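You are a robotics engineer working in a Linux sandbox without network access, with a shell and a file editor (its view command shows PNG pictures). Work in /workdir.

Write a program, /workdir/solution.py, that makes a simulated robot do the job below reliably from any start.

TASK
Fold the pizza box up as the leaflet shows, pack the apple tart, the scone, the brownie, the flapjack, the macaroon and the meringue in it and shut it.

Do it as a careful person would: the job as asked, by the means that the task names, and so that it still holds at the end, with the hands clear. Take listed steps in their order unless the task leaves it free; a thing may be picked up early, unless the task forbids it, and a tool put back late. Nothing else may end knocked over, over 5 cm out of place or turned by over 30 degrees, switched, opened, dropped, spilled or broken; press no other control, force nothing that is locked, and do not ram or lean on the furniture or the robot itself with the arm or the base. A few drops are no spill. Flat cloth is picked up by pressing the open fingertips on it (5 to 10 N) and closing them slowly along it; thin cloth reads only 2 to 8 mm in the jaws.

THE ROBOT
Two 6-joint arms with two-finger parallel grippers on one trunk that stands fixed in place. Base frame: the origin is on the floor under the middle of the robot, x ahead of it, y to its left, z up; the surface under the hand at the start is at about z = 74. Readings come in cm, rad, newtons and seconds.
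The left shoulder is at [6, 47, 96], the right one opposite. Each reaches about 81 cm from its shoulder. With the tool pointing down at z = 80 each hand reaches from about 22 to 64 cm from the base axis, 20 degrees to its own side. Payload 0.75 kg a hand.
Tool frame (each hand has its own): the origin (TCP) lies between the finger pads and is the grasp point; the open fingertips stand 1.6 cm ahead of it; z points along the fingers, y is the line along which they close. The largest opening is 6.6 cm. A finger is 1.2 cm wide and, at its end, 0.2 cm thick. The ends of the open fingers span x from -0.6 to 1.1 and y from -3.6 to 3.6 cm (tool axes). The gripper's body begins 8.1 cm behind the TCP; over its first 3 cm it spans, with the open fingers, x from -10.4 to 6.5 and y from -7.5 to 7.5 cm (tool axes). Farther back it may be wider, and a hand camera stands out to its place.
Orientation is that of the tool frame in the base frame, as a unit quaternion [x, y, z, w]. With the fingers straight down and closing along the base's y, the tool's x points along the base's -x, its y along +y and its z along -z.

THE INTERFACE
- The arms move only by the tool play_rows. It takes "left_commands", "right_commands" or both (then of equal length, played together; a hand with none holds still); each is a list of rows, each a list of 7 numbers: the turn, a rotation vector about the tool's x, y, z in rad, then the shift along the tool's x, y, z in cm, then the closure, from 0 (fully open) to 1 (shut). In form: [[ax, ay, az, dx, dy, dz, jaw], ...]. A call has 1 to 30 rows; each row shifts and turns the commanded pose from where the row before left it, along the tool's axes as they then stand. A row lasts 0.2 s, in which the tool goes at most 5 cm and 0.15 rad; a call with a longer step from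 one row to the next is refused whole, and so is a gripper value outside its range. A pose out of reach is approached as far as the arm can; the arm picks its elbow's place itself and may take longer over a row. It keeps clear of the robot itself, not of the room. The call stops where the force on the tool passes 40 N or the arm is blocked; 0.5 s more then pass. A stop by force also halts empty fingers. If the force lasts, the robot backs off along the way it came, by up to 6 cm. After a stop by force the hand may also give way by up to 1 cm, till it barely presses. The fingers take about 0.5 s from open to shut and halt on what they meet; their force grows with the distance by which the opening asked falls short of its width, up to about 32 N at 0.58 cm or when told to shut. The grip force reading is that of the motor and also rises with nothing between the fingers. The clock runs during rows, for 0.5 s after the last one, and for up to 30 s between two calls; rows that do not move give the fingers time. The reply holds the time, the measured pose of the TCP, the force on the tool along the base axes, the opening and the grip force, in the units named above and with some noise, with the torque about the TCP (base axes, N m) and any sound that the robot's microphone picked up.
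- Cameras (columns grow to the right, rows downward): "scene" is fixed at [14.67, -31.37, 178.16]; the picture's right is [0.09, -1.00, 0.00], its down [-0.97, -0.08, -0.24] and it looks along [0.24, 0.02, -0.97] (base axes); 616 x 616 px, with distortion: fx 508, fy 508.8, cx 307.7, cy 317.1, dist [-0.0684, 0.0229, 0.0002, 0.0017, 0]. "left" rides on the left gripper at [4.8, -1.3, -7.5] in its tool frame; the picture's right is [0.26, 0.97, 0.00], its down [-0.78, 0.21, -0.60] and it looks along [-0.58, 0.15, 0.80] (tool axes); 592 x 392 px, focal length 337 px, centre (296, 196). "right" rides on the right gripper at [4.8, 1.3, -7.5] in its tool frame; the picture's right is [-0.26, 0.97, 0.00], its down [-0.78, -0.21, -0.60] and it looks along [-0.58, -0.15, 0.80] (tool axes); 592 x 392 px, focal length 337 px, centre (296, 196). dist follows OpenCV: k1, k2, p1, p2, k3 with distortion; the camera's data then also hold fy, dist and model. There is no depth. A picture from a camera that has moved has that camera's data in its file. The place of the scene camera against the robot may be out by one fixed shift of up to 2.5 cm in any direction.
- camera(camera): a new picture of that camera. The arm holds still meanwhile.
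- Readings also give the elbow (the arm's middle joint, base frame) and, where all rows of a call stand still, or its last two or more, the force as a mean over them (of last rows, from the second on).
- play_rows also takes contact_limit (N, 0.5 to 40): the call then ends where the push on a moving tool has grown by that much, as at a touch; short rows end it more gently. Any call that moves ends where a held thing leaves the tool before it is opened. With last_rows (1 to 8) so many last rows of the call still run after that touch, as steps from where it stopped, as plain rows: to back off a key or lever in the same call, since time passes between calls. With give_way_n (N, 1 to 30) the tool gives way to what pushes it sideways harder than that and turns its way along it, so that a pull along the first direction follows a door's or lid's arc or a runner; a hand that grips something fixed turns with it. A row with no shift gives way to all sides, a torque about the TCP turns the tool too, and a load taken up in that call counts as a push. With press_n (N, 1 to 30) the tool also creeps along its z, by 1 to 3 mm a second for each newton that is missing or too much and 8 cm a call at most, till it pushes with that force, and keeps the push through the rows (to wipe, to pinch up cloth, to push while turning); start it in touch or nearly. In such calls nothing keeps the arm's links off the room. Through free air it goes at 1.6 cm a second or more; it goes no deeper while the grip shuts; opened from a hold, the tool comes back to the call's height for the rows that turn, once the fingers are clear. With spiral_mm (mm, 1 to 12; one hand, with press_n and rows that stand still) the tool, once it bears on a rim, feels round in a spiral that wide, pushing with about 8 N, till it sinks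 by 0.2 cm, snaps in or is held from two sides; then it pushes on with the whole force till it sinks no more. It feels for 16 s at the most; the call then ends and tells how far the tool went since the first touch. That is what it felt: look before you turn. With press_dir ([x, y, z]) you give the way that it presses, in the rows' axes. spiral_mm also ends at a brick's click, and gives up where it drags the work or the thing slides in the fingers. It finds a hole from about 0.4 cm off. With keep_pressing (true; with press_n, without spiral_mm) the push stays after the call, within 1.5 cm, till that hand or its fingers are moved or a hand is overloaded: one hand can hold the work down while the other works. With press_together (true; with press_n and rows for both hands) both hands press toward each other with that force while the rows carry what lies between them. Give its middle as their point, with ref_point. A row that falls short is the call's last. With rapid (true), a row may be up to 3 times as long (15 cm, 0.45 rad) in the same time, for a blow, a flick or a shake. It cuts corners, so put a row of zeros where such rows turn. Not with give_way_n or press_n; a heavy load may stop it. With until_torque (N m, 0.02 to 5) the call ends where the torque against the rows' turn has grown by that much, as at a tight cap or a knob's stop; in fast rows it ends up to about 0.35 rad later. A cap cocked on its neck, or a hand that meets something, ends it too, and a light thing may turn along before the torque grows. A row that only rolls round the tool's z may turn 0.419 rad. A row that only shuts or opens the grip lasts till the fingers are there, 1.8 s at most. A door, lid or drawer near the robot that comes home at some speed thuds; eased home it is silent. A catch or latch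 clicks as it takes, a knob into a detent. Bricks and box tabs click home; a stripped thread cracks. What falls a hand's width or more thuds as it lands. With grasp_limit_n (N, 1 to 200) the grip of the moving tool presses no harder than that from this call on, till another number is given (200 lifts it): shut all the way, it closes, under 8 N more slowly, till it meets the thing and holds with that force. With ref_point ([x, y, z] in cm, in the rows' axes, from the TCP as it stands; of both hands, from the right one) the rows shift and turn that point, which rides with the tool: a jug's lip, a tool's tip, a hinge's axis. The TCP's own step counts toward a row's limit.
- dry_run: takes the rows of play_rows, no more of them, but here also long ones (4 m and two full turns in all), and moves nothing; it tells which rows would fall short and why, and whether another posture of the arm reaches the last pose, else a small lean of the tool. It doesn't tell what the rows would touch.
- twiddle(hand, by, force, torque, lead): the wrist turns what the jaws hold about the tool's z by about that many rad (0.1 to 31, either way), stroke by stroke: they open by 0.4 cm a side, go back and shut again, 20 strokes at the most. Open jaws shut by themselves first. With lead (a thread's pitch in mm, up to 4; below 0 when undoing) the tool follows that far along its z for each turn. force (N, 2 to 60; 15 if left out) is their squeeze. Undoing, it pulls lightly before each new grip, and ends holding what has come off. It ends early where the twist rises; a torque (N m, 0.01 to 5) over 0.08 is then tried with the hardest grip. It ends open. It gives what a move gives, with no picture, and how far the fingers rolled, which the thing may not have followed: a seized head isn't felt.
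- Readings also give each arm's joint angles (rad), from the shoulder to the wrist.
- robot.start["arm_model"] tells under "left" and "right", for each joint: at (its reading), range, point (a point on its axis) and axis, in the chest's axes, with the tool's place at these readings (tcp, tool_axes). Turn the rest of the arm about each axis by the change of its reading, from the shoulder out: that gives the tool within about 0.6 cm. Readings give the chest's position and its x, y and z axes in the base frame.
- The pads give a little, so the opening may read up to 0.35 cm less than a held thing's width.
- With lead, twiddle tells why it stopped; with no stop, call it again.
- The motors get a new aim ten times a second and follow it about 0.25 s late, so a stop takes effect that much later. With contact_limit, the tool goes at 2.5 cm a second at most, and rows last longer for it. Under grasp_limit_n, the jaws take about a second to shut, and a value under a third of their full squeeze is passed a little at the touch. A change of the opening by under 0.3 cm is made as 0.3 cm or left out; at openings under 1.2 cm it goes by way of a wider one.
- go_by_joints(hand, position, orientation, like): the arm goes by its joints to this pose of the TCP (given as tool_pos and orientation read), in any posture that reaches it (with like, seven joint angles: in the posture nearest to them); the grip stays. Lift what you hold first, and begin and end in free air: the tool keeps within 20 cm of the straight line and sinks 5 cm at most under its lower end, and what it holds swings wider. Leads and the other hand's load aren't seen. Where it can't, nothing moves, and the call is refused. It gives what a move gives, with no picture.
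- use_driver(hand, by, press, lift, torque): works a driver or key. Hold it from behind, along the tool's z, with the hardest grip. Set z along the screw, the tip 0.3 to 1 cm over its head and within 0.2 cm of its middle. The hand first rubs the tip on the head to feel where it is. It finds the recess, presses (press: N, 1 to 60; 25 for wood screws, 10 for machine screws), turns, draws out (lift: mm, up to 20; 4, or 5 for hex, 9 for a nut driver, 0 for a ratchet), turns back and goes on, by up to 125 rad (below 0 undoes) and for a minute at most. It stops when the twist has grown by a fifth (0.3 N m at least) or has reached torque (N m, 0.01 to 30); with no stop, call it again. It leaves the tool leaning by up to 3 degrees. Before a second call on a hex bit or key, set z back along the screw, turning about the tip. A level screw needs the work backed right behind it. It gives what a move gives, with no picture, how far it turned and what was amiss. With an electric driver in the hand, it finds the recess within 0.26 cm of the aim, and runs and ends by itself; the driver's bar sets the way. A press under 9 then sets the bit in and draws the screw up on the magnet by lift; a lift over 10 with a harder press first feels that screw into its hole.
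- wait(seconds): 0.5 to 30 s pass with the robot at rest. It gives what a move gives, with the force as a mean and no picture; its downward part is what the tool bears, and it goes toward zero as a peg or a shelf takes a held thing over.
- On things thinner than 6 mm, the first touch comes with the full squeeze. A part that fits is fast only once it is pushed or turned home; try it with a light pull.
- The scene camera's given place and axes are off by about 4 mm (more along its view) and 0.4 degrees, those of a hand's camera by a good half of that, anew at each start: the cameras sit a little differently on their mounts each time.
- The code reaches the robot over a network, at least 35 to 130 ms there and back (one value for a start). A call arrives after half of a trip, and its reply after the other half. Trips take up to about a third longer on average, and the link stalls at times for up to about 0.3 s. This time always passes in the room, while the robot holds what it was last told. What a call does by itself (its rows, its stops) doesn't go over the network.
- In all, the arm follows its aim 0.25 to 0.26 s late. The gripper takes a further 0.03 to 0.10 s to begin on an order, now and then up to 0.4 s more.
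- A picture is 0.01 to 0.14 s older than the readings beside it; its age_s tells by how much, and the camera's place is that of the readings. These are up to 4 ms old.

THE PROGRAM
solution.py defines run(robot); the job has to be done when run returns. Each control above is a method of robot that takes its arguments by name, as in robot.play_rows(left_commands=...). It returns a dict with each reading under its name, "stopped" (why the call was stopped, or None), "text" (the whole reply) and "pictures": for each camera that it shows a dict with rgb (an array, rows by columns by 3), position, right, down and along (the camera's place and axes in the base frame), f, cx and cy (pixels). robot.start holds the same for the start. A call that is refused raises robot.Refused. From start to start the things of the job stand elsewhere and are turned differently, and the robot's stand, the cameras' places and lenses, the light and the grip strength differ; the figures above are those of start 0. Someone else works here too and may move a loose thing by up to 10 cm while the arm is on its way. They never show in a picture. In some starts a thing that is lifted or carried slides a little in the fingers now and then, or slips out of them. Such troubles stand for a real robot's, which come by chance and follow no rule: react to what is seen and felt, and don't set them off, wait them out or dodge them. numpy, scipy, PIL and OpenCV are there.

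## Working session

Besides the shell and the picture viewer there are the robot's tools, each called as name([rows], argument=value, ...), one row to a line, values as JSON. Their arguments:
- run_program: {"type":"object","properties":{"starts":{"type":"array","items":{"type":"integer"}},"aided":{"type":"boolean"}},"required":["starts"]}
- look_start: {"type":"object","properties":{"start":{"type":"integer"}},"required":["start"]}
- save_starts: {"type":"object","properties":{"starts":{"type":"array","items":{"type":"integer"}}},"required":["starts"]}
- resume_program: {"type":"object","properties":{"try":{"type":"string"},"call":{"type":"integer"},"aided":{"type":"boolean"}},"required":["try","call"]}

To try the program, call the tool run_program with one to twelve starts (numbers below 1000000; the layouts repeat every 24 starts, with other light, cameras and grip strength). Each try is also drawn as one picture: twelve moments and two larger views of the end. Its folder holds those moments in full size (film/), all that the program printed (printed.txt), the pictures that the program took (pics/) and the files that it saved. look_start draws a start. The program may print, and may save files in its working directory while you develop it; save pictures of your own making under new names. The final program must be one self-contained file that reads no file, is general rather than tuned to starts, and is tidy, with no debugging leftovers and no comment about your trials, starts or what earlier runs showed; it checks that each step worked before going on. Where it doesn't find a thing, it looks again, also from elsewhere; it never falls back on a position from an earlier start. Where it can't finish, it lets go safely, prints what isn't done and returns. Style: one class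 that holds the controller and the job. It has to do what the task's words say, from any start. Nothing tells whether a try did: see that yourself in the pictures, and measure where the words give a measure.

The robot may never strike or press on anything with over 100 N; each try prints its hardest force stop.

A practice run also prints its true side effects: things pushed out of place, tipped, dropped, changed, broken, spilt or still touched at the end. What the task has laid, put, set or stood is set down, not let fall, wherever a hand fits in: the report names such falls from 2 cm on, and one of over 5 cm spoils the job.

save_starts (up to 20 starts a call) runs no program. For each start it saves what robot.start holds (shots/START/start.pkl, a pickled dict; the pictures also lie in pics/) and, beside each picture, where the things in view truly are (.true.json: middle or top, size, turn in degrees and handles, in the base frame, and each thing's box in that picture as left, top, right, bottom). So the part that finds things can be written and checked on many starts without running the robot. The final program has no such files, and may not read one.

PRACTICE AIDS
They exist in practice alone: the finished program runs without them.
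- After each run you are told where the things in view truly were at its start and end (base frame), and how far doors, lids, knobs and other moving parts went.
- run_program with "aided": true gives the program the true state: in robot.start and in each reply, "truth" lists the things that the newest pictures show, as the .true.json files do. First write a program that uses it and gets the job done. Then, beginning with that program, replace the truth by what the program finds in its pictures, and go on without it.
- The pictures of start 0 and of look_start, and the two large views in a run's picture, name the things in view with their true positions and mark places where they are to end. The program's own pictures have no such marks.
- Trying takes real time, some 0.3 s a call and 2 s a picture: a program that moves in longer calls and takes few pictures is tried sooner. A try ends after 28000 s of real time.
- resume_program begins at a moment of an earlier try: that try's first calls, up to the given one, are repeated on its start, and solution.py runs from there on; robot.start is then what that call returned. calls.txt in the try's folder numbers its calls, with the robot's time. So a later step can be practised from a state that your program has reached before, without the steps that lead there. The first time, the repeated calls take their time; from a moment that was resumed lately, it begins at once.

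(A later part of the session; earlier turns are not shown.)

```bash
cd /workdir; cat src/e_see.py src/dev.py; cat dev/V.py; cat dev/lg.sh
```

```text
    # ---------------------------------------------------------------- seeing the box

    def card_distance(self, view, frames, pixels):
        """How far from the camera the rays through these pixels meet the folded card."""
        rays, nearest = view.rays(pixels), np.full(len(pixels), np.inf)
        for name, (axes, shift) in frames.items():
            start, way, (corners, _, normals) = (view.place - shift) @ axes, rays @ axes, EDGES[name]
            for face in (0, CARD):
                distance = (face - start[2]) / np.where(np.abs(way[:, 2]) < 1e-6, 1e-6, way[:, 2])
                inside = ((start + way * distance[:, None]) @ normals.T <= np.sum(corners * normals, axis=1)).all(axis=1)
                nearest = np.where(inside & (distance > 0), np.minimum(nearest, distance), nearest)
        return nearest

    def folded(self, frames, which, points, shifted=True):
        axes, shifts = (np.array(part)[RIM_PANEL[which]] for part in zip(*frames.values()))
        return np.einsum("nij,nj->ni", axes, points) + shifts * shifted

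    def outline(self, view, angles):
        """The rim points that show as edges: their numbers, flat places, pixels and normals, and which have the table behind them."""
        frames, every = panel_frames(angles), np.arange(len(RIM_PANEL))
        places = self.folded(frames, every, RIM_PLACE)
        pixels = view.pixels(places)
        along, outward, face = (view.pixels(places + self.folded(frames, every, way, False)) - pixels for way in
                                (0.1 * np.cross(RIM_NORMAL, UP), 0.1 * RIM_NORMAL, np.tile(CARD * UP, (len(every), 1))))
        normals = along[:, ::-1] * (1, -1) / (np.linalg.norm(along, axis=1, keepdims=True) + 1e-9)
        normals *= np.where(np.sum(normals * outward, axis=1, keepdims=True) < 0, -1, 1)
        upper = np.sum(normals * face, axis=1, keepdims=True) > 0
        pixels, distance = pixels + upper * face, np.linalg.norm(places - view.place, axis=1)
        size = vec(*view.colours.shape[1::-1])
        which = np.flatnonzero((np.abs(pixels - size / 2) < size / 2 - 4).all(axis=1))
        step = normals[which] * view.f / distance[which, None]
        before, behind, beyond = (self.card_distance(view, frames, pixels[which] + step * cm) - distance[which]
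                                  for cm in (-0.06, 0.1, 0.45))
        shown = (before > -1) & (behind > 1.2) & (beyond > 1.2)
        which = which[shown]
        return (which, RIM_PLACE[which] + upper[which] * CARD * UP, pixels[which], normals[which],
                np.isinf(behind[shown]) & np.isinf(beyond[shown]))

    def edge_layers(self, view):
        """How yellow and how bright each pixel is; what the black fingers hide is left out."""
        red, green, blue = np.moveaxis(view.colours, -1, 0)
        layers = np.dstack([1.7 * green - blue - 0.7 * red, (red + green) / 2])
        dark = ((red < np.percentile(red, 85) - 1.05) & (layers[..., 0] < np.percentile(layers[..., 0], 85))).astype(np.uint8)
        fingers = cv2.dilate(cv2.morphologyEx(dark, cv2.MORPH_OPEN, np.ones((9, 9), np.uint8)), np.ones((9, 9), np.uint8))
        layers[fingers > 0] = math.nan
        return layers

    def edge_strength(self, layers, pixels, normals, on_table, reach):
        """How much of an edge there is at each whole pixel from -reach to reach along the normals."""
        steps = np.arange(-reach - 2, reach + 3)[None, :, None]
        profile = np.mean([sample(layers, (pixels + side * normals[:, ::-1] * (1, -1))[:, None] + steps * normals[:, None])
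                           for side in (-2, 0, 2)], axis=0)
        drop = (profile[:, :-4] + profile[:, 1:-3] - profile[:, 3:-1] - profile[:, 4:]) / 2
        return np.where(on_table[:, None], drop[..., 0] / 0.15, np.abs(drop[..., 1]) / 0.3)

    def fit_box(self, view, pivot, pose, angles, free, doubt, reaches):
        """Moves the box and the free creases till the model's edges lie on those of the picture.

        pose is the box's (axes, origin); it tips about the pivot. doubt is how far off the pose (cm, degrees) and each
        free crease may be. Returns the pose, the angles and the share of each panel's visible rim that was found."""
        layers, change = self.edge_layers(view), np.zeros(len(doubt))

        def changed(by):
            tip = spin(np.radians(vec(*by[3:5], 0)))
            return ((tip @ turn(UP, by[5]) @ pose[0], pivot + tip @ (pose[1] + by[:3] - pivot)),
                    {**angles, **{name: angles[name] + more for name, more in zip(free, by[6:])}})

        def offsets(by):
            to_pose, to_angles = changed(by)
            moved = view.seen_from(*to_pose).pixels(self.folded(panel_frames(to_angles), which, places))
            return np.sum((moved - pixels) * normals, axis=1)

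        for reach in reaches:
            now_pose, now_angles = changed(change)
            which, places, pixels, normals, on_table = self.outline(view.seen_from(*now_pose), now_angles)
            if len(which) < 20:
                return pose, angles, {}
            strength = self.edge_strength(layers, pixels, normals, on_table, reach)
            clear = np.isfinite(strength[:, reach])
            strength = np.nan_to_num(strength)
            best = np.argmax(strength[:, 1:-1] * (1 - 0.4 * np.linspace(-1, 1, 2 * reach - 1) ** 2), axis=1) + 1
            before, peak, after = (strength[np.arange(len(best)), best + side] for side in (-1, 0, 1))
            found = best - reach + np.clip((after - before) / np.maximum(4 * peak - 2 * before - 2 * after, 1e-3), -1, 1)
            weight = np.clip((peak - 0.25) / 0.35, 0, 1) * clear * np.where(on_table | (reach < 10), 1, 0.1)
            here = offsets(change)
            slopes = np.column_stack([(offsets(change + 0.01 * one) - here) / 0.01 for one in np.eye(len(doubt))])
            step = np.zeros(len(doubt))
            for scale in np.geomspace(reach, max(reach / 6, 0.8), 6):
                robust = weight / (1 + ((found - here - slopes @ step) / scale) ** 2) / (4 * scale ** 2 + 4)
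                step = np.linalg.solve(slopes.T @ (slopes * robust[:, None]) + np.diag(doubt ** -2.0),
                                       slopes.T @ (robust * (found - here)) - change / doubt ** 2)
            change += step
        matched = (peak > 0.35) & (np.abs(found - here - slopes @ step) < 1.6)
        self._debug = pixels, normals, on_table, clear, matched, found - here - slopes @ step, which
        counts = {name: (int(np.sum(matched & clear & own)), int(np.sum(clear & own)))
                  for number, name in enumerate(PANELS) for own in [RIM_PANEL[which] == number]}
        return *changed(change), counts


# ======================================================= development harness
import pickle, base64, time, re
np.set_printoptions(precision=2, suppress=True, linewidth=220)
LOG=open('log.txt','w')
def log(*a):
    print(*a,file=LOG); LOG.flush()
class Spy:
    def __init__(s, robot, n):
        s.r=robot; s.start=robot.start; s.Refused=robot.Refused; s.n=n; s.truth={}; s.fresh=[]; s.note(robot.start)
    def note(s, r):
        if r.get('truth'):
            s.fresh=[t['name'] for t in r['truth']]
            for t in r['truth']: s.truth[t['name']]=t
        return r
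    def __getattr__(s, k):
        def f(**kw):
            r=getattr(s.r,k)(**kw); s.n+=1
            if r.get('stopped'): log(f'  [{s.n}] STOP', r['stopped'].replace('stopped in ','').replace(' (right hand)','')[:70])
            for l in r['text'].split('\n'):
                if 'out of reach' in l or 'sound' in l or 'hear' in l or 'click' in l or 'thud' in l: log(f'  [{s.n}] !!', l[:200])
            return s.note(r)
        return f
SHORT={'right side':'Rs','left side':'Ls','front wall':'Fw','wall top':'Wt','inner wall':'Iw','right front ear':'Rfe','left front ear':'Lfe','right back ear':'Rbe','left back ear':'Lbe','back wall':'Bw','lid':'Lid','right lid wing':'Rw','left lid wing':'Lw','lid flap':'Fl'}
class Dev(PizzaBoxJob):
    def true_box(s):
        T=s.robot.truth; b=T['pizza box']; c=vec(*b['centre'][:2],TABLE); yaw=b['yaw']
        P={'right side':(9.65,0),'left side':(-9.65,0),'front wall':(0,-10.17),'back wall':(0,10.16)}
        pr=[(vec(*P[k],0),vec(*T['pizza box '+k]['pivot'][:2],TABLE)) for k in P if 'pizza box '+k in s.robot.fresh]+[(vec(0,0,0),c)]
        if len(pr)>2:
            a=np.array([p[0] for p in pr]); w=np.array([p[1] for p in pr]); a0,w0=a.mean(0),w.mean(0); a=a-a0; w=w-w0
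            yaw=math.degrees(math.atan2((a[:,0]*w[:,1]-a[:,1]*w[:,0]).sum(),(a[:,:2]*w[:,:2]).sum())); c=w0-turn(UP,yaw)@a0
        return c,yaw
    def observe(s):
        s.centre,s.yaw=s.true_box(); s.angles=s.true_angles()
    def true_angles(s): return {k[10:]:t['now'] for k,t in s.robot.truth.items() if 'now' in t}
    def fold(s,name):
        a=s.true_angles(); return a.get(name,0)+(a.get('wall top',0) if name=='inner wall' else 0)
    def tell(s,tag='',hand='right'):
        origin=getattr(s,'origin',None)
        p,R=s.pose(hand); o=s.opening(hand); txt=''
        if s.robot.truth:
            c,yaw=s.true_box(); B=turn(UP,yaw); b=s.robot.truth['pizza box']
            tips=[B.T@(p+R@vec(0,k*o/2,TIP)-c)-(0 if origin is None else origin) for k in (-1,1)]
            txt=f"{np.round(tips[0],1)}{np.round(tips[1],1)} box {c[0]:.1f},{c[1]:.1f},{yaw%360:.1f}"+(f" z{b['centre'][2]} t{b['tilt']}" if b['tilt'] or b['centre'][2]>74.2 else '')+' '+' '.join(f"{SHORT[k]}={v:.0f}" for k,v in s.true_angles().items() if abs(v)>1.5 and 'pizza box '+k in s.robot.fresh)
        r=s.reading
        log(re.sub(' +',' ',f"{s.robot.n} {tag}: op {o:.2f}/{r[hand+'_gripper_force']:.0f} F{np.round(s.force(hand)).astype(int)} M{np.round(r[hand+'_moment'],1)} {txt}").replace('[ ','['))
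    def mark(s,name):
        s.pause(0.5)
        st={k:v for k,v in s.__dict__.items() if k not in ('robot','reading') and not k.startswith('_')}
        pickle.dump((s.robot.n,st,s.robot.truth),open(f'mark_{name}.pkl','wb')); print(f'== mark {name} at call {s.robot.n}, t={s.reading["time"]}')
def stand(d,name,target=80,most=139,lean=40):
    for k in range(7):
        d.observe(); a=d.fold(name); log('--',name,a)
        if a>target: break
        if a<33: d.prise('strip' if name=='inner wall' and a<5 else name,max(a,0))
        else: d.fold_over(name,a,most,lean)
    d.observe(); print(name,'stands at',d.fold(name),'after',k)
def place(d,name):
    d.observe()
    if np.linalg.norm(d.centre[:2]-(42,-46))>2 or abs(wrap(d.yaw-180))>4: d.carry(name,d.angles[name],42,-46,180); d.observe()
def survey(d):
    d.travel(vec(24,-76,104),turn(UP,-60)@DOWN); d.robot.camera(camera='scene')
def make(robot):
    if STATE is None: return Dev(Spy(robot,0))
    n,st,truth=pickle.loads(base64.b64decode(STATE)); spy=Spy(robot,n); spy.truth={**truth,**spy.truth}
    d=Dev(spy); d.__dict__.update(st); return d
import sys,glob,json; sys.path.insert(0,'/workdir/dev')
exec(''.join(open(f).read() for f in sorted(glob.glob('/workdir/src/[a-z]_*.py'))))
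from vis0 import load
from PIL import Image
np.set_printoptions(precision=2,suppress=True,linewidth=200)
J=PizzaBoxJob.__new__(PizzaBoxJob)
FLAT=dict.fromkeys(PANELS,0.0)
def true_pose(things):
    T={t['name']:t for t in things}; b=T['pizza box']; c=vec(*b['centre'][:2],TABLE); yaw=b['yaw']
    P={'right side':(9.65,0),'left side':(-9.65,0),'front wall':(0,-10.17),'back wall':(0,10.16)}
    if all(abs(t.get('now',0))<1 for t in things): P.update({'wall top':(0,-15.17),'inner wall':(0,-15.84),'right back ear':(12.22,9.82),'right front ear':(12.22,-9.82),'left back ear':(-12.22,9.82),'left front ear':(-12.22,-9.82)})
    pr=[(vec(*P[k],0),vec(*T['pizza box '+k]['pivot'][:2],TABLE)) for k in P if 'pizza box '+k in T]+[(vec(0,0,0),c)]
    if len(pr)>2:
        a=np.array([p[0] for p in pr]); w=np.array([p[1] for p in pr]); a0,w0=a.mean(0),w.mean(0); a=a-a0; w=w-w0
        yaw=math.degrees(math.atan2((a[:,0]*w[:,1]-a[:,1]*w[:,0]).sum(),(a[:,:2]*w[:,:2]).sum())); c=w0-turn(UP,yaw)@a0
    return c,yaw
def tips_of(view,hand):
    m=mirror(hand); C=np.column_stack([unit(vec(-0.26*m,0.97,0)),unit(vec(-0.78,-0.21*m,-0.6)),unit(vec(-0.58,-0.15*m,0.8))])
    R=view.axes@np.linalg.inv(C); return view.place+R@(vec(0,0,TIP)-vec(4.8,1.3*m,-7.5))
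def overlay(view,text='',s=1):
    im=np.clip(np.exp(view.colours)-6,0,255).astype(np.uint8); im=cv2.resize(im,None,fx=s,fy=s,interpolation=cv2.INTER_CUBIC)
    for p,n,t,c,m in zip(*J._debug[:5]):
        cv2.circle(im,tuple(np.round((p+.5)*s*16-8).astype(int).tolist()),20,(90,90,255) if not c else ((0,220,0) if t else (0,255,255)) if m else (255,0,0),-1,cv2.LINE_AA,4)
    for k,l in enumerate(text.split('\n')): cv2.putText(im,l,(4,im.shape[0]-6-14*k),0,0.42,(255,255,0),1)
    return im
def sheet(ims,cols,out='/workdir/tmp/m.png',s=1):
    h=max(i.shape[0] for i in ims); w=max(i.shape[1] for i in ims); M=np.zeros((h*-(-len(ims)//cols),w*cols,3),np.uint8)
    for k,i in enumerate(ims): M[k//cols*h:k//cols*h+i.shape[0],k%cols*w:k%cols*w+i.shape[1]]=i
    Image.fromarray(cv2.resize(M,None,fx=s,fy=s,interpolation=cv2.INTER_AREA)).save(out)
#!/bin/bash
# lg.sh run [exclude-regex] [drop-fields-regex]
f=$(ls -d /workdir/runs/$1*/log.txt|head -1)
grep -v -E "${2:-zzzz}" $f | sed -E "s/ (${3:-zzz})=-?[0-9]+//g; s/ M\[[^]]*\]/${M:+&}/"
```

```bash
cd /workdir; cat tmp/pack.py tmp/lid.py tmp/tuck.py; cat tmp/e.py
```

```text
NAMES=('apple tart','scone','brownie','flapjack','macaroon','meringue')
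def true_pastries(d):
    T=d.robot.truth
    return {n:Pastry(vec(*T[n]['centre'][:2],TABLE),n not in('brownie','flapjack'),T[n]['size'][0],T[n]['size'][1],T[n]['yaw']) for n in NAMES}
def pack(d):
    left=list(NAMES); cells=[(x,y) for y in (4.4,-3.4) for x in (5.5,0,-5.5)]
    while left:
        d.observe(); P=true_pastries(d)
        n=min(left,key=lambda n:np.linalg.norm(P[n].spot-shoulder('right'))); others=[P[m] for m in left if m!=n]
        g=d.best_grasp(P[n],others,'right',15); log('--',n,P[n].spot,g)
        if g is not None:
            off=d.pick(P[n],'right',g); x,y=cells.pop(0)
            d.set_down(d.at(x,y),d.grasp_axes(d.yaw-90,g[2]),'right',CARD,6.2,off); left.remove(n)
            log('   lies',turn(UP,-d.yaw)@(vec(*d.robot.truth[n]['centre'])-d.centre),d.robot.truth[n]['tilt'],(x,y))
        else:
            g,hand=min(((d.best_grasp(P[n],others,h,42),h) for h in('left','right')),key=lambda o:o[0][0] if o[0] else 1e9); log('   relay',hand,g)
            if hand=='left': d.travel(vec(36,-30,100),DOWN)
            off=d.pick(P[n],hand,g); spot=vec(38,-2,TABLE)
            d.set_down(spot,d.grasp_axes(heading(spot-shoulder(hand))+90,g[2]),hand,0,1.2,off)
            log('   lies',d.robot.truth[n]['centre'],d.robot.truth[n]['tilt'])
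            if hand=='left': d.travel(vec(32,35,100),DOWN,'left')
def say(d,t,hand='right'):
    d.tell(t,hand); T=d.robot.truth
    if 'pizza box lid' in d.robot.fresh:
        c,yaw=d.true_box(); p=turn(UP,-yaw)@(vec(*T['pizza box lid']['pivot'])-c); log(f"        Bw~{math.degrees(math.atan2(p[2]-0.15,p[1]-10.16)):.0f}")
def hold(d):
    d.observe(); d.origin=vec(9.65,0,0)
    axes=d.grasp_axes(d.yaw+180,45); tip=d.at(9.65,-4.3,3.1)
    a=d.finger_aim(tip,axes,0,2.6)
    d.travel(a[0]+4*UP,axes,'left',opening=2.6,floor=11); d.settle(a[0]+3*UP,axes,'left'); d.tell('above','left')
    d.move(aim(*a[:2]),hand='left',step=1.0); d.tell('astride','left'); d.grip(0,'left',grasp_limit_n=200); d.tell('held','left')
    d.move(aim(*d.goal['left'][:2],0,5),hand='left',loaded=True); d.tell('pressed','left')
def let_go(d,far=True):
    d.move(aim(*d.goal['left'][:2],0,0),hand='left',loaded=True)
    d.grip(2.2,'left'); ax=d.pose('left')[1]; d.shift(-9*ax[:,2]+UP,'left',step=1.5)
    if far: d.travel(vec(32,35,100),DOWN,'left')
def lift(d):
    d.observe()
    hinge,out,width=d.crease('lid flap')
    axis=np.cross(out,UP); back=d.at(-2,10.16,0.15); d.origin=vec(0,10.16,0)
    ang=d.angles['lid flap']; outer=-1
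    def holding(bw,lid,opening,radius=1.8,pull=0,lag=0):
        R=turn(axis,bw+lid); rolled=R@turn(axis,ang-90-lag)
        axes=np.column_stack([np.cross(UP,outer*out),outer*out,-UP])
        return d.finger_aim(back+turn(axis,bw)@out*5.07+R@(out*19.37)+rolled@UP*radius,rolled@axes,0,opening,R@out*pull)
    d.travel(*holding(0,0,4,5)[:2],opening=4); d.move(holding(0,0,4),step=1.5); d.tell('astride')
    d.grip(0,grasp_limit_n=200); d.tell('gripped')
    def at(t,pull=1.5): return holding(t*0.9,t*0.1,0,pull=np.interp(t,(10,30),(0,pull)),lag=np.interp(t,(0,20,70,100),(0,8,12,24)))
    for a in range(0,100,20):
        d.persist(*(at(l) for l in np.linspace(a,a+20,7)[1:])); say(d,f'lift {a+20}')
        if d.robot.truth['pizza box']['tilt']>10: return
    d.pause(2); say(d,'paused')
    d.persist(*(holding(t*0.9,t*0.1,0,lag=np.interp(t,(45,55,96),(0,-15,20))) for t in range(96,44,-3))); say(d,'back')
    d.move(holding(40,5,3),holding(40,5,3),holding(40,5,3,7),loaded=True,step=1.5); say(d,'off')
def pushing(d,theta,r=16.5,clear=0.0,push=0.0,back=0.0):
    out=turn(UP,d.yaw)@Y; axis=np.cross(out,UP)
    tip=d.at(0,10.16,0.15)+turn(axis,min(theta,88))@out*5.07+turn(axis,theta)@(out*r-UP*(0.35+clear))+out*back
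    axes=turn(axis,-np.interp(theta,(30,60,110,165),(50,42,30,0)))@np.column_stack([np.cross(UP,-out),-out,-UP])
    return d.finger_aim(tip,axes,0,0,push)
def behind(d,bw,theta,r=16.5,clear=0.0):
    out=turn(UP,d.yaw)@Y; axis=np.cross(out,UP)
    tip=d.at(0,10.16,0.15)+turn(axis,bw)@out*5.07+turn(axis,theta)@(out*r-UP*(0.35+clear))
    axes=turn(axis,-np.interp(theta,(30,60,110,165),(50,42,30,0)))@np.column_stack([np.cross(UP,-out),-out,-UP])
    return d.finger_aim(tip,axes,0,0)
def lid_state(d):
    T=d.robot.truth; c,yaw=d.true_box(); p=turn(UP,-yaw)@(vec(*T['pizza box lid']['pivot'])-c)
    bw=math.degrees(math.atan2(p[2]-0.15,p[1]-10.16)); return bw,bw+T['pizza box lid']['now']
def shut(d,r=16.5):
    d.observe(); bw,th=lid_state(d); log('lid',bw,th)
    w=behind(d,bw,th,r=24,clear=2.5); d.move(aim(d.pose()[0]+5*UP,d.pose()[1],0)); d.travel(w[0]+UP*10,w[1],opening=0,floor=28)
    d.move(w,behind(d,bw,th,r=r,clear=2.5),step=1.5); say(d,'behind')
    for t0,t1 in zip(*(lambda a:(a[:-1],a[1:]))(np.linspace(th,112,4))):
        d.move(*(behind(d,np.interp(t,(th,110),(bw,90)),t,r) for t in np.linspace(t0,t1,8)[1:]),loaded=True); say(d,f'push {t1:.0f}')
    let_go(d); d.mark('ajar'); say(d,'ajar')
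    for t in range(112,180,10):
        d.move(behind(d,90,t+5,r),behind(d,90,min(180,t+10),r),loaded=True,step=0.8); say(d,f'push {t+10}')
        if d.force()[2]>12: break
    d.robot.camera(camera='scene'); d.mark('down')
    out=turn(UP,d.yaw)@Y
    for k in range(3): d.pivot(out,0,-12*UP-3*out,closing=0); say(d,'press')
    d.mark('pressed')
    d.pivot(out,0,-2*UP,closing=0)
    d.shift(10*UP,step=0.7); d.pause(2); say(d,'off')
def unbend(d,to=25):
    d.observe(); bw,th=lid_state(d); lid=th-bw
    hinge,out,width=d.crease('lid flap')
    axis=np.cross(out,UP); back=d.at(-2,10.16,0.15); d.origin=vec(0,10.16,0)
    ang=d.angles['lid flap']; outer=-1
    def holding(fl,opening,radius=1.8):
        R=turn(axis,bw+lid); rolled=R@turn(axis,fl-90)
        axes=np.column_stack([np.cross(UP,outer*out),outer*out,-UP])
        return d.finger_aim(back+turn(axis,bw)@out*5.07+R@(out*19.37)+rolled@UP*radius,rolled@axes,0,opening)
    d.move(holding(ang,4,6),holding(ang,4),step=1.5); say(d,'astride'); d.grip(0,grasp_limit_n=200)
    for part in np.array_split(np.linspace(ang,to,15),3):
        d.persist(*(holding(f,0) for f in part)); say(d,'unbend')
    d.pause(2)
    d.persist(*(holding(f,0) for f in np.linspace(to,70,8))); say(d,'back')
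    d.move(holding(70,4),holding(70,4),holding(70,4,7),loaded=True,step=1.5); say(d,'off')
def lower(d,r=16.5):
    d.observe(); bw,th=lid_state(d); log('lid',bw,th)
    w=behind(d,bw,th,r=24,clear=2.5); d.move(aim(d.pose()[0]+5*UP,d.pose()[1],0)); d.travel(w[0]+UP*10,w[1],opening=0,floor=28)
    d.move(w,behind(d,bw,th,r=r,clear=2.5),step=1.5); say(d,'behind')
    d.move(*(behind(d,np.interp(t,(th,110),(bw,90)),t,r) for t in np.linspace(th,112,22)[1:]),loaded=True); say(d,f'push')
    let_go(d); say(d,'ajar')
    d.move(*(behind(d,90,t,r) for t in np.linspace(112,152,9)[1:]),loaded=True,step=1.0); say(d,f'push')
def tuck(d,flap=120,a=4.2,b=2.3):
    d.observe(); out=turn(UP,d.yaw)@Y; H=d.at(0,10.16,5.22); axis=np.cross(out,UP)
    tilted=lambda t:turn(axis,-t)@np.column_stack([np.cross(UP,-out),-out,-UP])
    frame=lambda alpha:(-out*cosd(alpha)+UP*sind(alpha),out*sind(alpha)+UP*cosd(alpha))
    u,n=frame(27)
    d.move(d.finger_aim(H+u*10+0.3*n,tilted(35),0,0),loaded=True,step=1.0); say(d,'slid')
    def block(alpha,fore,clear=0.0):
        u,n=frame(alpha)
        C=H+19.37*u
        upper,low=C-a*u+0.15*n,C-b*n+(0.15-b*math.tan(math.radians(flap-90)))*u
        y=unit(low-upper); z=-(n*(y@u)-u*(y@n))
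        axes=np.column_stack([np.cross(y*sign,z),y*sign,z])
        return d.finger_aim((upper+low)/2-z*clear+u*fore,axes,0,np.linalg.norm(low-upper))
    best=None
    for sign in (1,-1):
        m=min(joint_margin(inverse_kinematics(*block(al,2.3)[:2],'left')) for al in (28,20,8)); log('sign',sign,m)
        if best is None or m>best[0]: best=m,sign
    sign=best[1]
    w=block(28,2.6,2); w=aim(w[0]-2*out,*w[1:3]); d.travel(w[0],w[1],'left',opening=w[2],floor=14); d.move(block(28,2.6,1),block(22,2.4),hand='left',step=1.0); say(d,'block','left')
    d.move(d.finger_aim(H+3*out+3*UP,tilted(35),0,0),d.finger_aim(H+1.5*out-1.2*UP,tilted(35),0,0),step=2); d.settle(*d.finger_aim(H+0.3*out-1.2*UP,tilted(35),0,0)[:2]); say(d,'backstop')
    for al_,fl in ((22,1.2),(21,0.5),(20,0),(16,0),(13,0),(10,0),(7.5,0)):
        d.move(block(al_,fl),hand='left',loaded=True,step=0.6); say(d,f'tuck {al_} {fl}','left')
    place,axes=d.pose('left'); upper=place+axes@vec(0,-sign*d.opening('left')/2,TIP)
    tilt=math.degrees(math.acos(-axes[2,2])); log('tilt',tilt)
    for t,o in ((24,4.4),(18,5.0),(18,5.8)):
        d.move(d.finger_aim(upper,turn(axis,t-tilt)@axes,-sign,o),hand='left',loaded=True,step=0.6); say(d,f'roll {t}','left')
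    d.shift(-3*d.pose('left')[1][:,2]-out,'left',step=0.6); say(d,'withdrawn','left')
    d.pause(3); say(d,'wait','left')
    d.travel(vec(32,35,100),DOWN,'left',floor=14)
    d.shift(2*out+7*UP); axes=tilted(0)
    d.move(d.finger_aim(d.at(0,-7,11),axes,0,0)); say(d,'over')
    for z in (7.5,6.5,5.8,5.3):
        d.move(d.finger_aim(d.at(0,-7,z),axes,0,0),loaded=True,step=0.5); say(d,f'press {z}')
    d.move(d.finger_aim(d.at(0,-7,5.0),axes,0,0,6),loaded=True,step=0.5); say(d,f'press')
    d.move(d.finger_aim(d.at(0,-7,12),axes,0,0),loaded=True,step=1); say(d,f'off')
    d.pause(20); say(d,'end')
def run(robot):
    d=make(robot); d.observe(); let_go(d,False); hold(d); unbend(d); d.mark('unbent'); lower(d)
    tuck(d)
    survey(d); say(d,'final')
def run(robot):
    d=make(robot); d.observe(); rng=np.random.default_rng(1); data=[]
    d.travel(vec(32,35,100),DOWN,'left')
    for hand,count in (('right',26),('left',10)):
        n=0
        if hand=='left': d.travel(vec(24,-76,104),turn(UP,-60)@DOWN)
        while n<count:
            spot=d.at(*( [(0,-14),(10,0),(-10,0),(8,14),(-8,14),(0,30),(8,-12),(-8,-12)][n%8] if hand=='right' else (rng.uniform(-6,6),-12)))
            axes=turn(UP,heading(spot-shoulder(hand))+rng.uniform(-130,130))@turn(unit(vec(*rng.normal(size=2),0)),rng.choice([0,0,15,30]))@DOWN
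            h=rng.uniform(12,22); look=axes@unit(vec(-0.35,-0.1*mirror(hand),0.9)); cam=spot-look*(h+8)/-look[2]
            place=cam-axes@vec(4.8,1.3*mirror(hand),-7.5)
            q=inverse_kinematics(place,axes,hand)
            if joint_margin(q)<0.2 or place[0]<27 or place[0]>60 or q[4]<0.3 or place[2]<83: 
                if rng.random()<0.02: n+=1
                continue
            d.travel(place,axes,hand,floor=14); d.pause(0.5)
            r=d.robot.camera(camera=hand); p=r['pictures'][hand]
            data.append(dict(hand=hand,pic=p,q=d.joints(hand),pose=d.pose(hand),drag=d.drag[hand].copy(),box=d.true_box(),chest=(r.get('chest position'),r.get('chest axes')))); n+=1
    pickle.dump(data,open('calib.pkl','wb'))
```

```bash
cd /workdir; for r in 052 054 055 058 059 060 062; do f=$(ls -d runs/$r*/solution.py | head -1); echo "#### $f"; sed -n '/^STATE=/,$p' $f | tail -n +2; done
```

```text
#### runs/052_start9/solution.py
def run(robot):
    d=make(robot); d.observe()
    angle=d.fold('inner wall')
    hinge,out,width=d.crease('strip')
    axes,outer,heel,lean=d.stance(hinge,out,-8,55)
    def say(t): d.tell(f'{t} roll {math.degrees(math.asin(outer*d.pose()[1][2,1])):.0f} b {d.bearing(out):.2f}')
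    overhang=0.67+4.86*cosd(angle)+0.15
    inset=min(OPEN-0.4-overhang,3); log('inset',inset,'lean',lean,'heel',heel)
    tip=hinge-inset*out+UP*(CARD+heel)
    above=d.finger_aim(tip+UP*(width*sind(angle)+0.8),axes,-outer,OPEN)
    d.travel(above[0]+UP,axes,opening=OPEN); d.settle(*above[:2])
    d.move(d.finger_aim(tip+0.4*UP,axes,-outer,OPEN),d.finger_aim(tip,axes,-outer,OPEN,5),step=0.8)
    push=-20*UP-4*out
    d.pivot(out,-outer,push,gain=0.9); say('down')
    d.pivot(out,-outer,push,roll=-1,opening=4.2,grasp_limit_n=12); say('a')
    d.pivot(out,-outer,push,roll=-3,opening=inset+1.0); say('b')
    push=-28*(UP+0.35*out)
    d.pivot(out,-outer,push,gain=0.9); say('c'); d.mark('flat')
    for roll,pinch in ((0,14),(2,15),(2,15),(2,15),(2,15),(2,15),(2,15),(2,15),(2,15),(2,16),(2,16),(2,16)):
        d.pivot(out,-outer,push,roll=roll,closing=max(0,d.opening()-0.8),grasp_limit_n=pinch); say(f'pinch {pinch}')
    d.mark('lifted')
    d.robot.camera(camera='right')
#### runs/054_start9/solution.py
def run(robot):
    d=make(robot); d.observe()
    hinge,out,width=d.crease('strip')
    axes,outer,heel,lean=d.stance(hinge,out,-8,55)
    def say(t): d.tell(f'{t} roll {math.degrees(math.asin(outer*d.pose()[1][2,1])):.0f} b {d.bearing(out):.2f}')
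    push=-24*(UP+0.1*out)
    d.pivot(out,-outer,push,roll=-10,opening=3.4,grasp_limit_n=20); say('open')
    d.pivot(out,-outer,push,roll=-10,opening=3.4); say('back')
    push=-28*(UP+0.38*out)
    d.pivot(out,-outer,push,roll=0,opening=2.9,gain=0.9); say('close'); d.mark('again')
    for roll,pinch in ((0,16),(2,18),(2,20),(2,20),(2,20),(2,20),(0,20)):
        d.pivot(out,-outer,push,roll=roll,closing=max(0,d.opening()-0.8),grasp_limit_n=pinch); say(f'pinch {pinch}')
    d.mark('lifted')
    push=-16*UP
    for roll,pinch in ((-3,20),(-3,26),(-3,32),(0,32)):
        d.pivot(out,outer,push,roll=roll,opening=max(0,d.opening()-0.7),grasp_limit_n=pinch); say(f'slide {pinch}')
    d.grip(0,grasp_limit_n=200); say('clamp')
    d.mark('clamped'); d.robot.camera(camera='right')
    for roll in (10,10,10,10,10):
        d.pivot(out,0,-8*UP,roll=roll,closing=0); say(f'roll')
    d.robot.camera(camera='right')
#### runs/055_start9/solution.py
def run(robot):
    d=make(robot); d.observe()
    hinge,out,width=d.crease('strip')
    axes,outer,heel,lean=d.stance(hinge,out,-8,55)
    d.pivot(out,-outer,-8*UP,roll=-7,opening=4,grasp_limit_n=200); d.shift(7*UP,step=1.5); d.tell('off'); d.mark('topped')
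    for k in range(4):
        d.observe(); a=max(0,d.fold('front wall')); log('--',a)
        if a<33: d.prise('front wall',a)
        else: break
        d.mark(f'front{k}')
    d.robot.camera(camera='right')
#### runs/058_start9/solution.py
def run(robot):
    d=make(robot); d.observe()
    hinge,out,_=d.crease('front wall')
    axes,outer,heel,_=d.stance(hinge,out,-20,3)
    up=axes; axes=turn(np.cross(out,UP),-20)@axes
    def way(angle): return out*cosd(angle)+UP*sind(angle)
    def leading(wall,top,slope,opening=OPEN,clear=0.0,dist=3.9):
        tip=hinge+UP*(CARD/2+heel)+5.0*way(wall)+WALL_TOP*way(wall+top)+dist*way(slope)+(CARD/2+clear)*way(slope-90)
        return d.finger_aim(tip,axes,-outer,opening)
    def inner(y,z,opening,ax=None): return d.finger_aim(hinge-out*y+UP*(z+heel),axes if ax is None else ax,-outer,opening)
    def fingertip(finger):
        place,now_axes=d.pose(); return place+now_axes@vec(0,finger*d.opening()/2,TIP)
    w,t,h=d.fold('front wall'),d.angles['wall top'],d.angles['inner wall']
    above=leading(w,t,w+t+h,clear=0.8,dist=4.0)
    d.travel(above[0]+2*UP,axes,opening=OPEN,floor=11.5); d.settle(*above[:2]); d.tell('above')
    for k,(p,o) in enumerate((((w,t,w+t+h),OPEN),((50,54,148),OPEN),((62,56,166),6.0),((72,56,178),5.4),((82,56,186),4.8),((90,55,191),4.4))):
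        d.move(leading(*p,opening=o,dist=3.8),step=0.5,loaded=True,grasp_limit_n=10); d.tell(f'lead {p}')
    d.move(inner(4.8,5.0,4.4),step=0.4,loaded=True); d.tell('over')
    d.mark('led')
    for z in (5.3,5.6,5.9,5.4,4.9,5.3,5.7,5.2,4.7,4.3):
        d.move(inner(4.8,z,4.4),step=0.2,loaded=True); d.tell(f'z {z}')
    d.mark('down')
    d.robot.camera(camera='right')
#### runs/059_start9/solution.py
def run(robot):
    d=make(robot); d.observe()
    hinge,out,_=d.crease('front wall')
    axes,outer,heel,_=d.stance(hinge,out,-20,3)
    for k in range(12):
        d.pivot(out,-outer,-16*UP-7*out,slide=-0.3,opening=d.opening()-0.001,grasp_limit_n=25); d.tell('push')
    d.mark('pushed')
    d.robot.camera(camera='right')
#### runs/060_start9/solution.py
def run(robot):
    d=make(robot); d.observe()
    hinge,out,_=d.crease('front wall')
    axes,outer,heel,_=d.stance(hinge,out,-20,3)
    def fingertip(finger):
        place,now_axes=d.pose(); return place+now_axes@vec(0,finger*d.opening()/2,TIP)
    for k in range(4):
        d.pivot(out,-outer,-20*UP-3*out,roll=4,closing=d.opening()-0.6,grasp_limit_n=10); d.pause(2); d.tell('lean')
    d.mark('leant')
    backing=fingertip(outer)
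    for opening,height in ((3.2,2.0),(2.6,1.9),(2.0,1.7),(1.4,1.3),(0.9,1.2)):
        d.persist(d.finger_aim(vec(*backing[:2],TABLE+height+heel),axes,outer,opening,closing=opening-0.4),step=0.4,grasp_limit_n=20); d.tell(f'close {opening}')
    d.grip(0,grasp_limit_n=200); d.tell('pinch'); d.mark('pinched'); d.tell('pinched')
    d.robot.camera(camera='right')
    d.grip(2.5); d.tell('open'); d.grip(4.5); d.tell('open')
    d.robot.camera(camera='right')
#### runs/062_start9/solution.py
def run(robot):
    d=make(robot); d.observe()
    hinge,out,_=d.crease('front wall')
    d.pivot(out,0,-14*UP,closing=0,grasp_limit_n=4); d.tell('ease')
    d.pivot(out,0,-10*UP,closing=0,grasp_limit_n=4); d.tell('ease')
    d.grip(3.0,grasp_limit_n=200); d.tell('open'); d.shift(6*UP); d.tell('up'); d.mark('caught'); d.robot.camera(camera='right')
    d.observe(); hinge,out,_=d.crease('front wall')
    axes,outer,heel,_=d.stance(hinge,np.cross(UP,out),-3,3)
    top=hinge-0.5*out+UP*5.5
    mid=axes@vec(0.25,0,0)
    a=d.finger_aim(top-mid+UP*1.0,axes,0,OPEN)
    d.travel(*a[:2],opening=OPEN); d.settle(*a[:2]); d.tell('above')
    d.move(d.finger_aim(top-mid,axes,0,OPEN,4),step=0.4); d.tell('touch')
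    for f in (10,18,26,33,33):
        d.pivot(out,0,-f*UP,gain=0.9); d.tell(f'press {f}')
    d.shift(4*UP); d.tell('off'); d.mark('seated'); d.tell('seated')
    d.robot.camera(camera='right')
```

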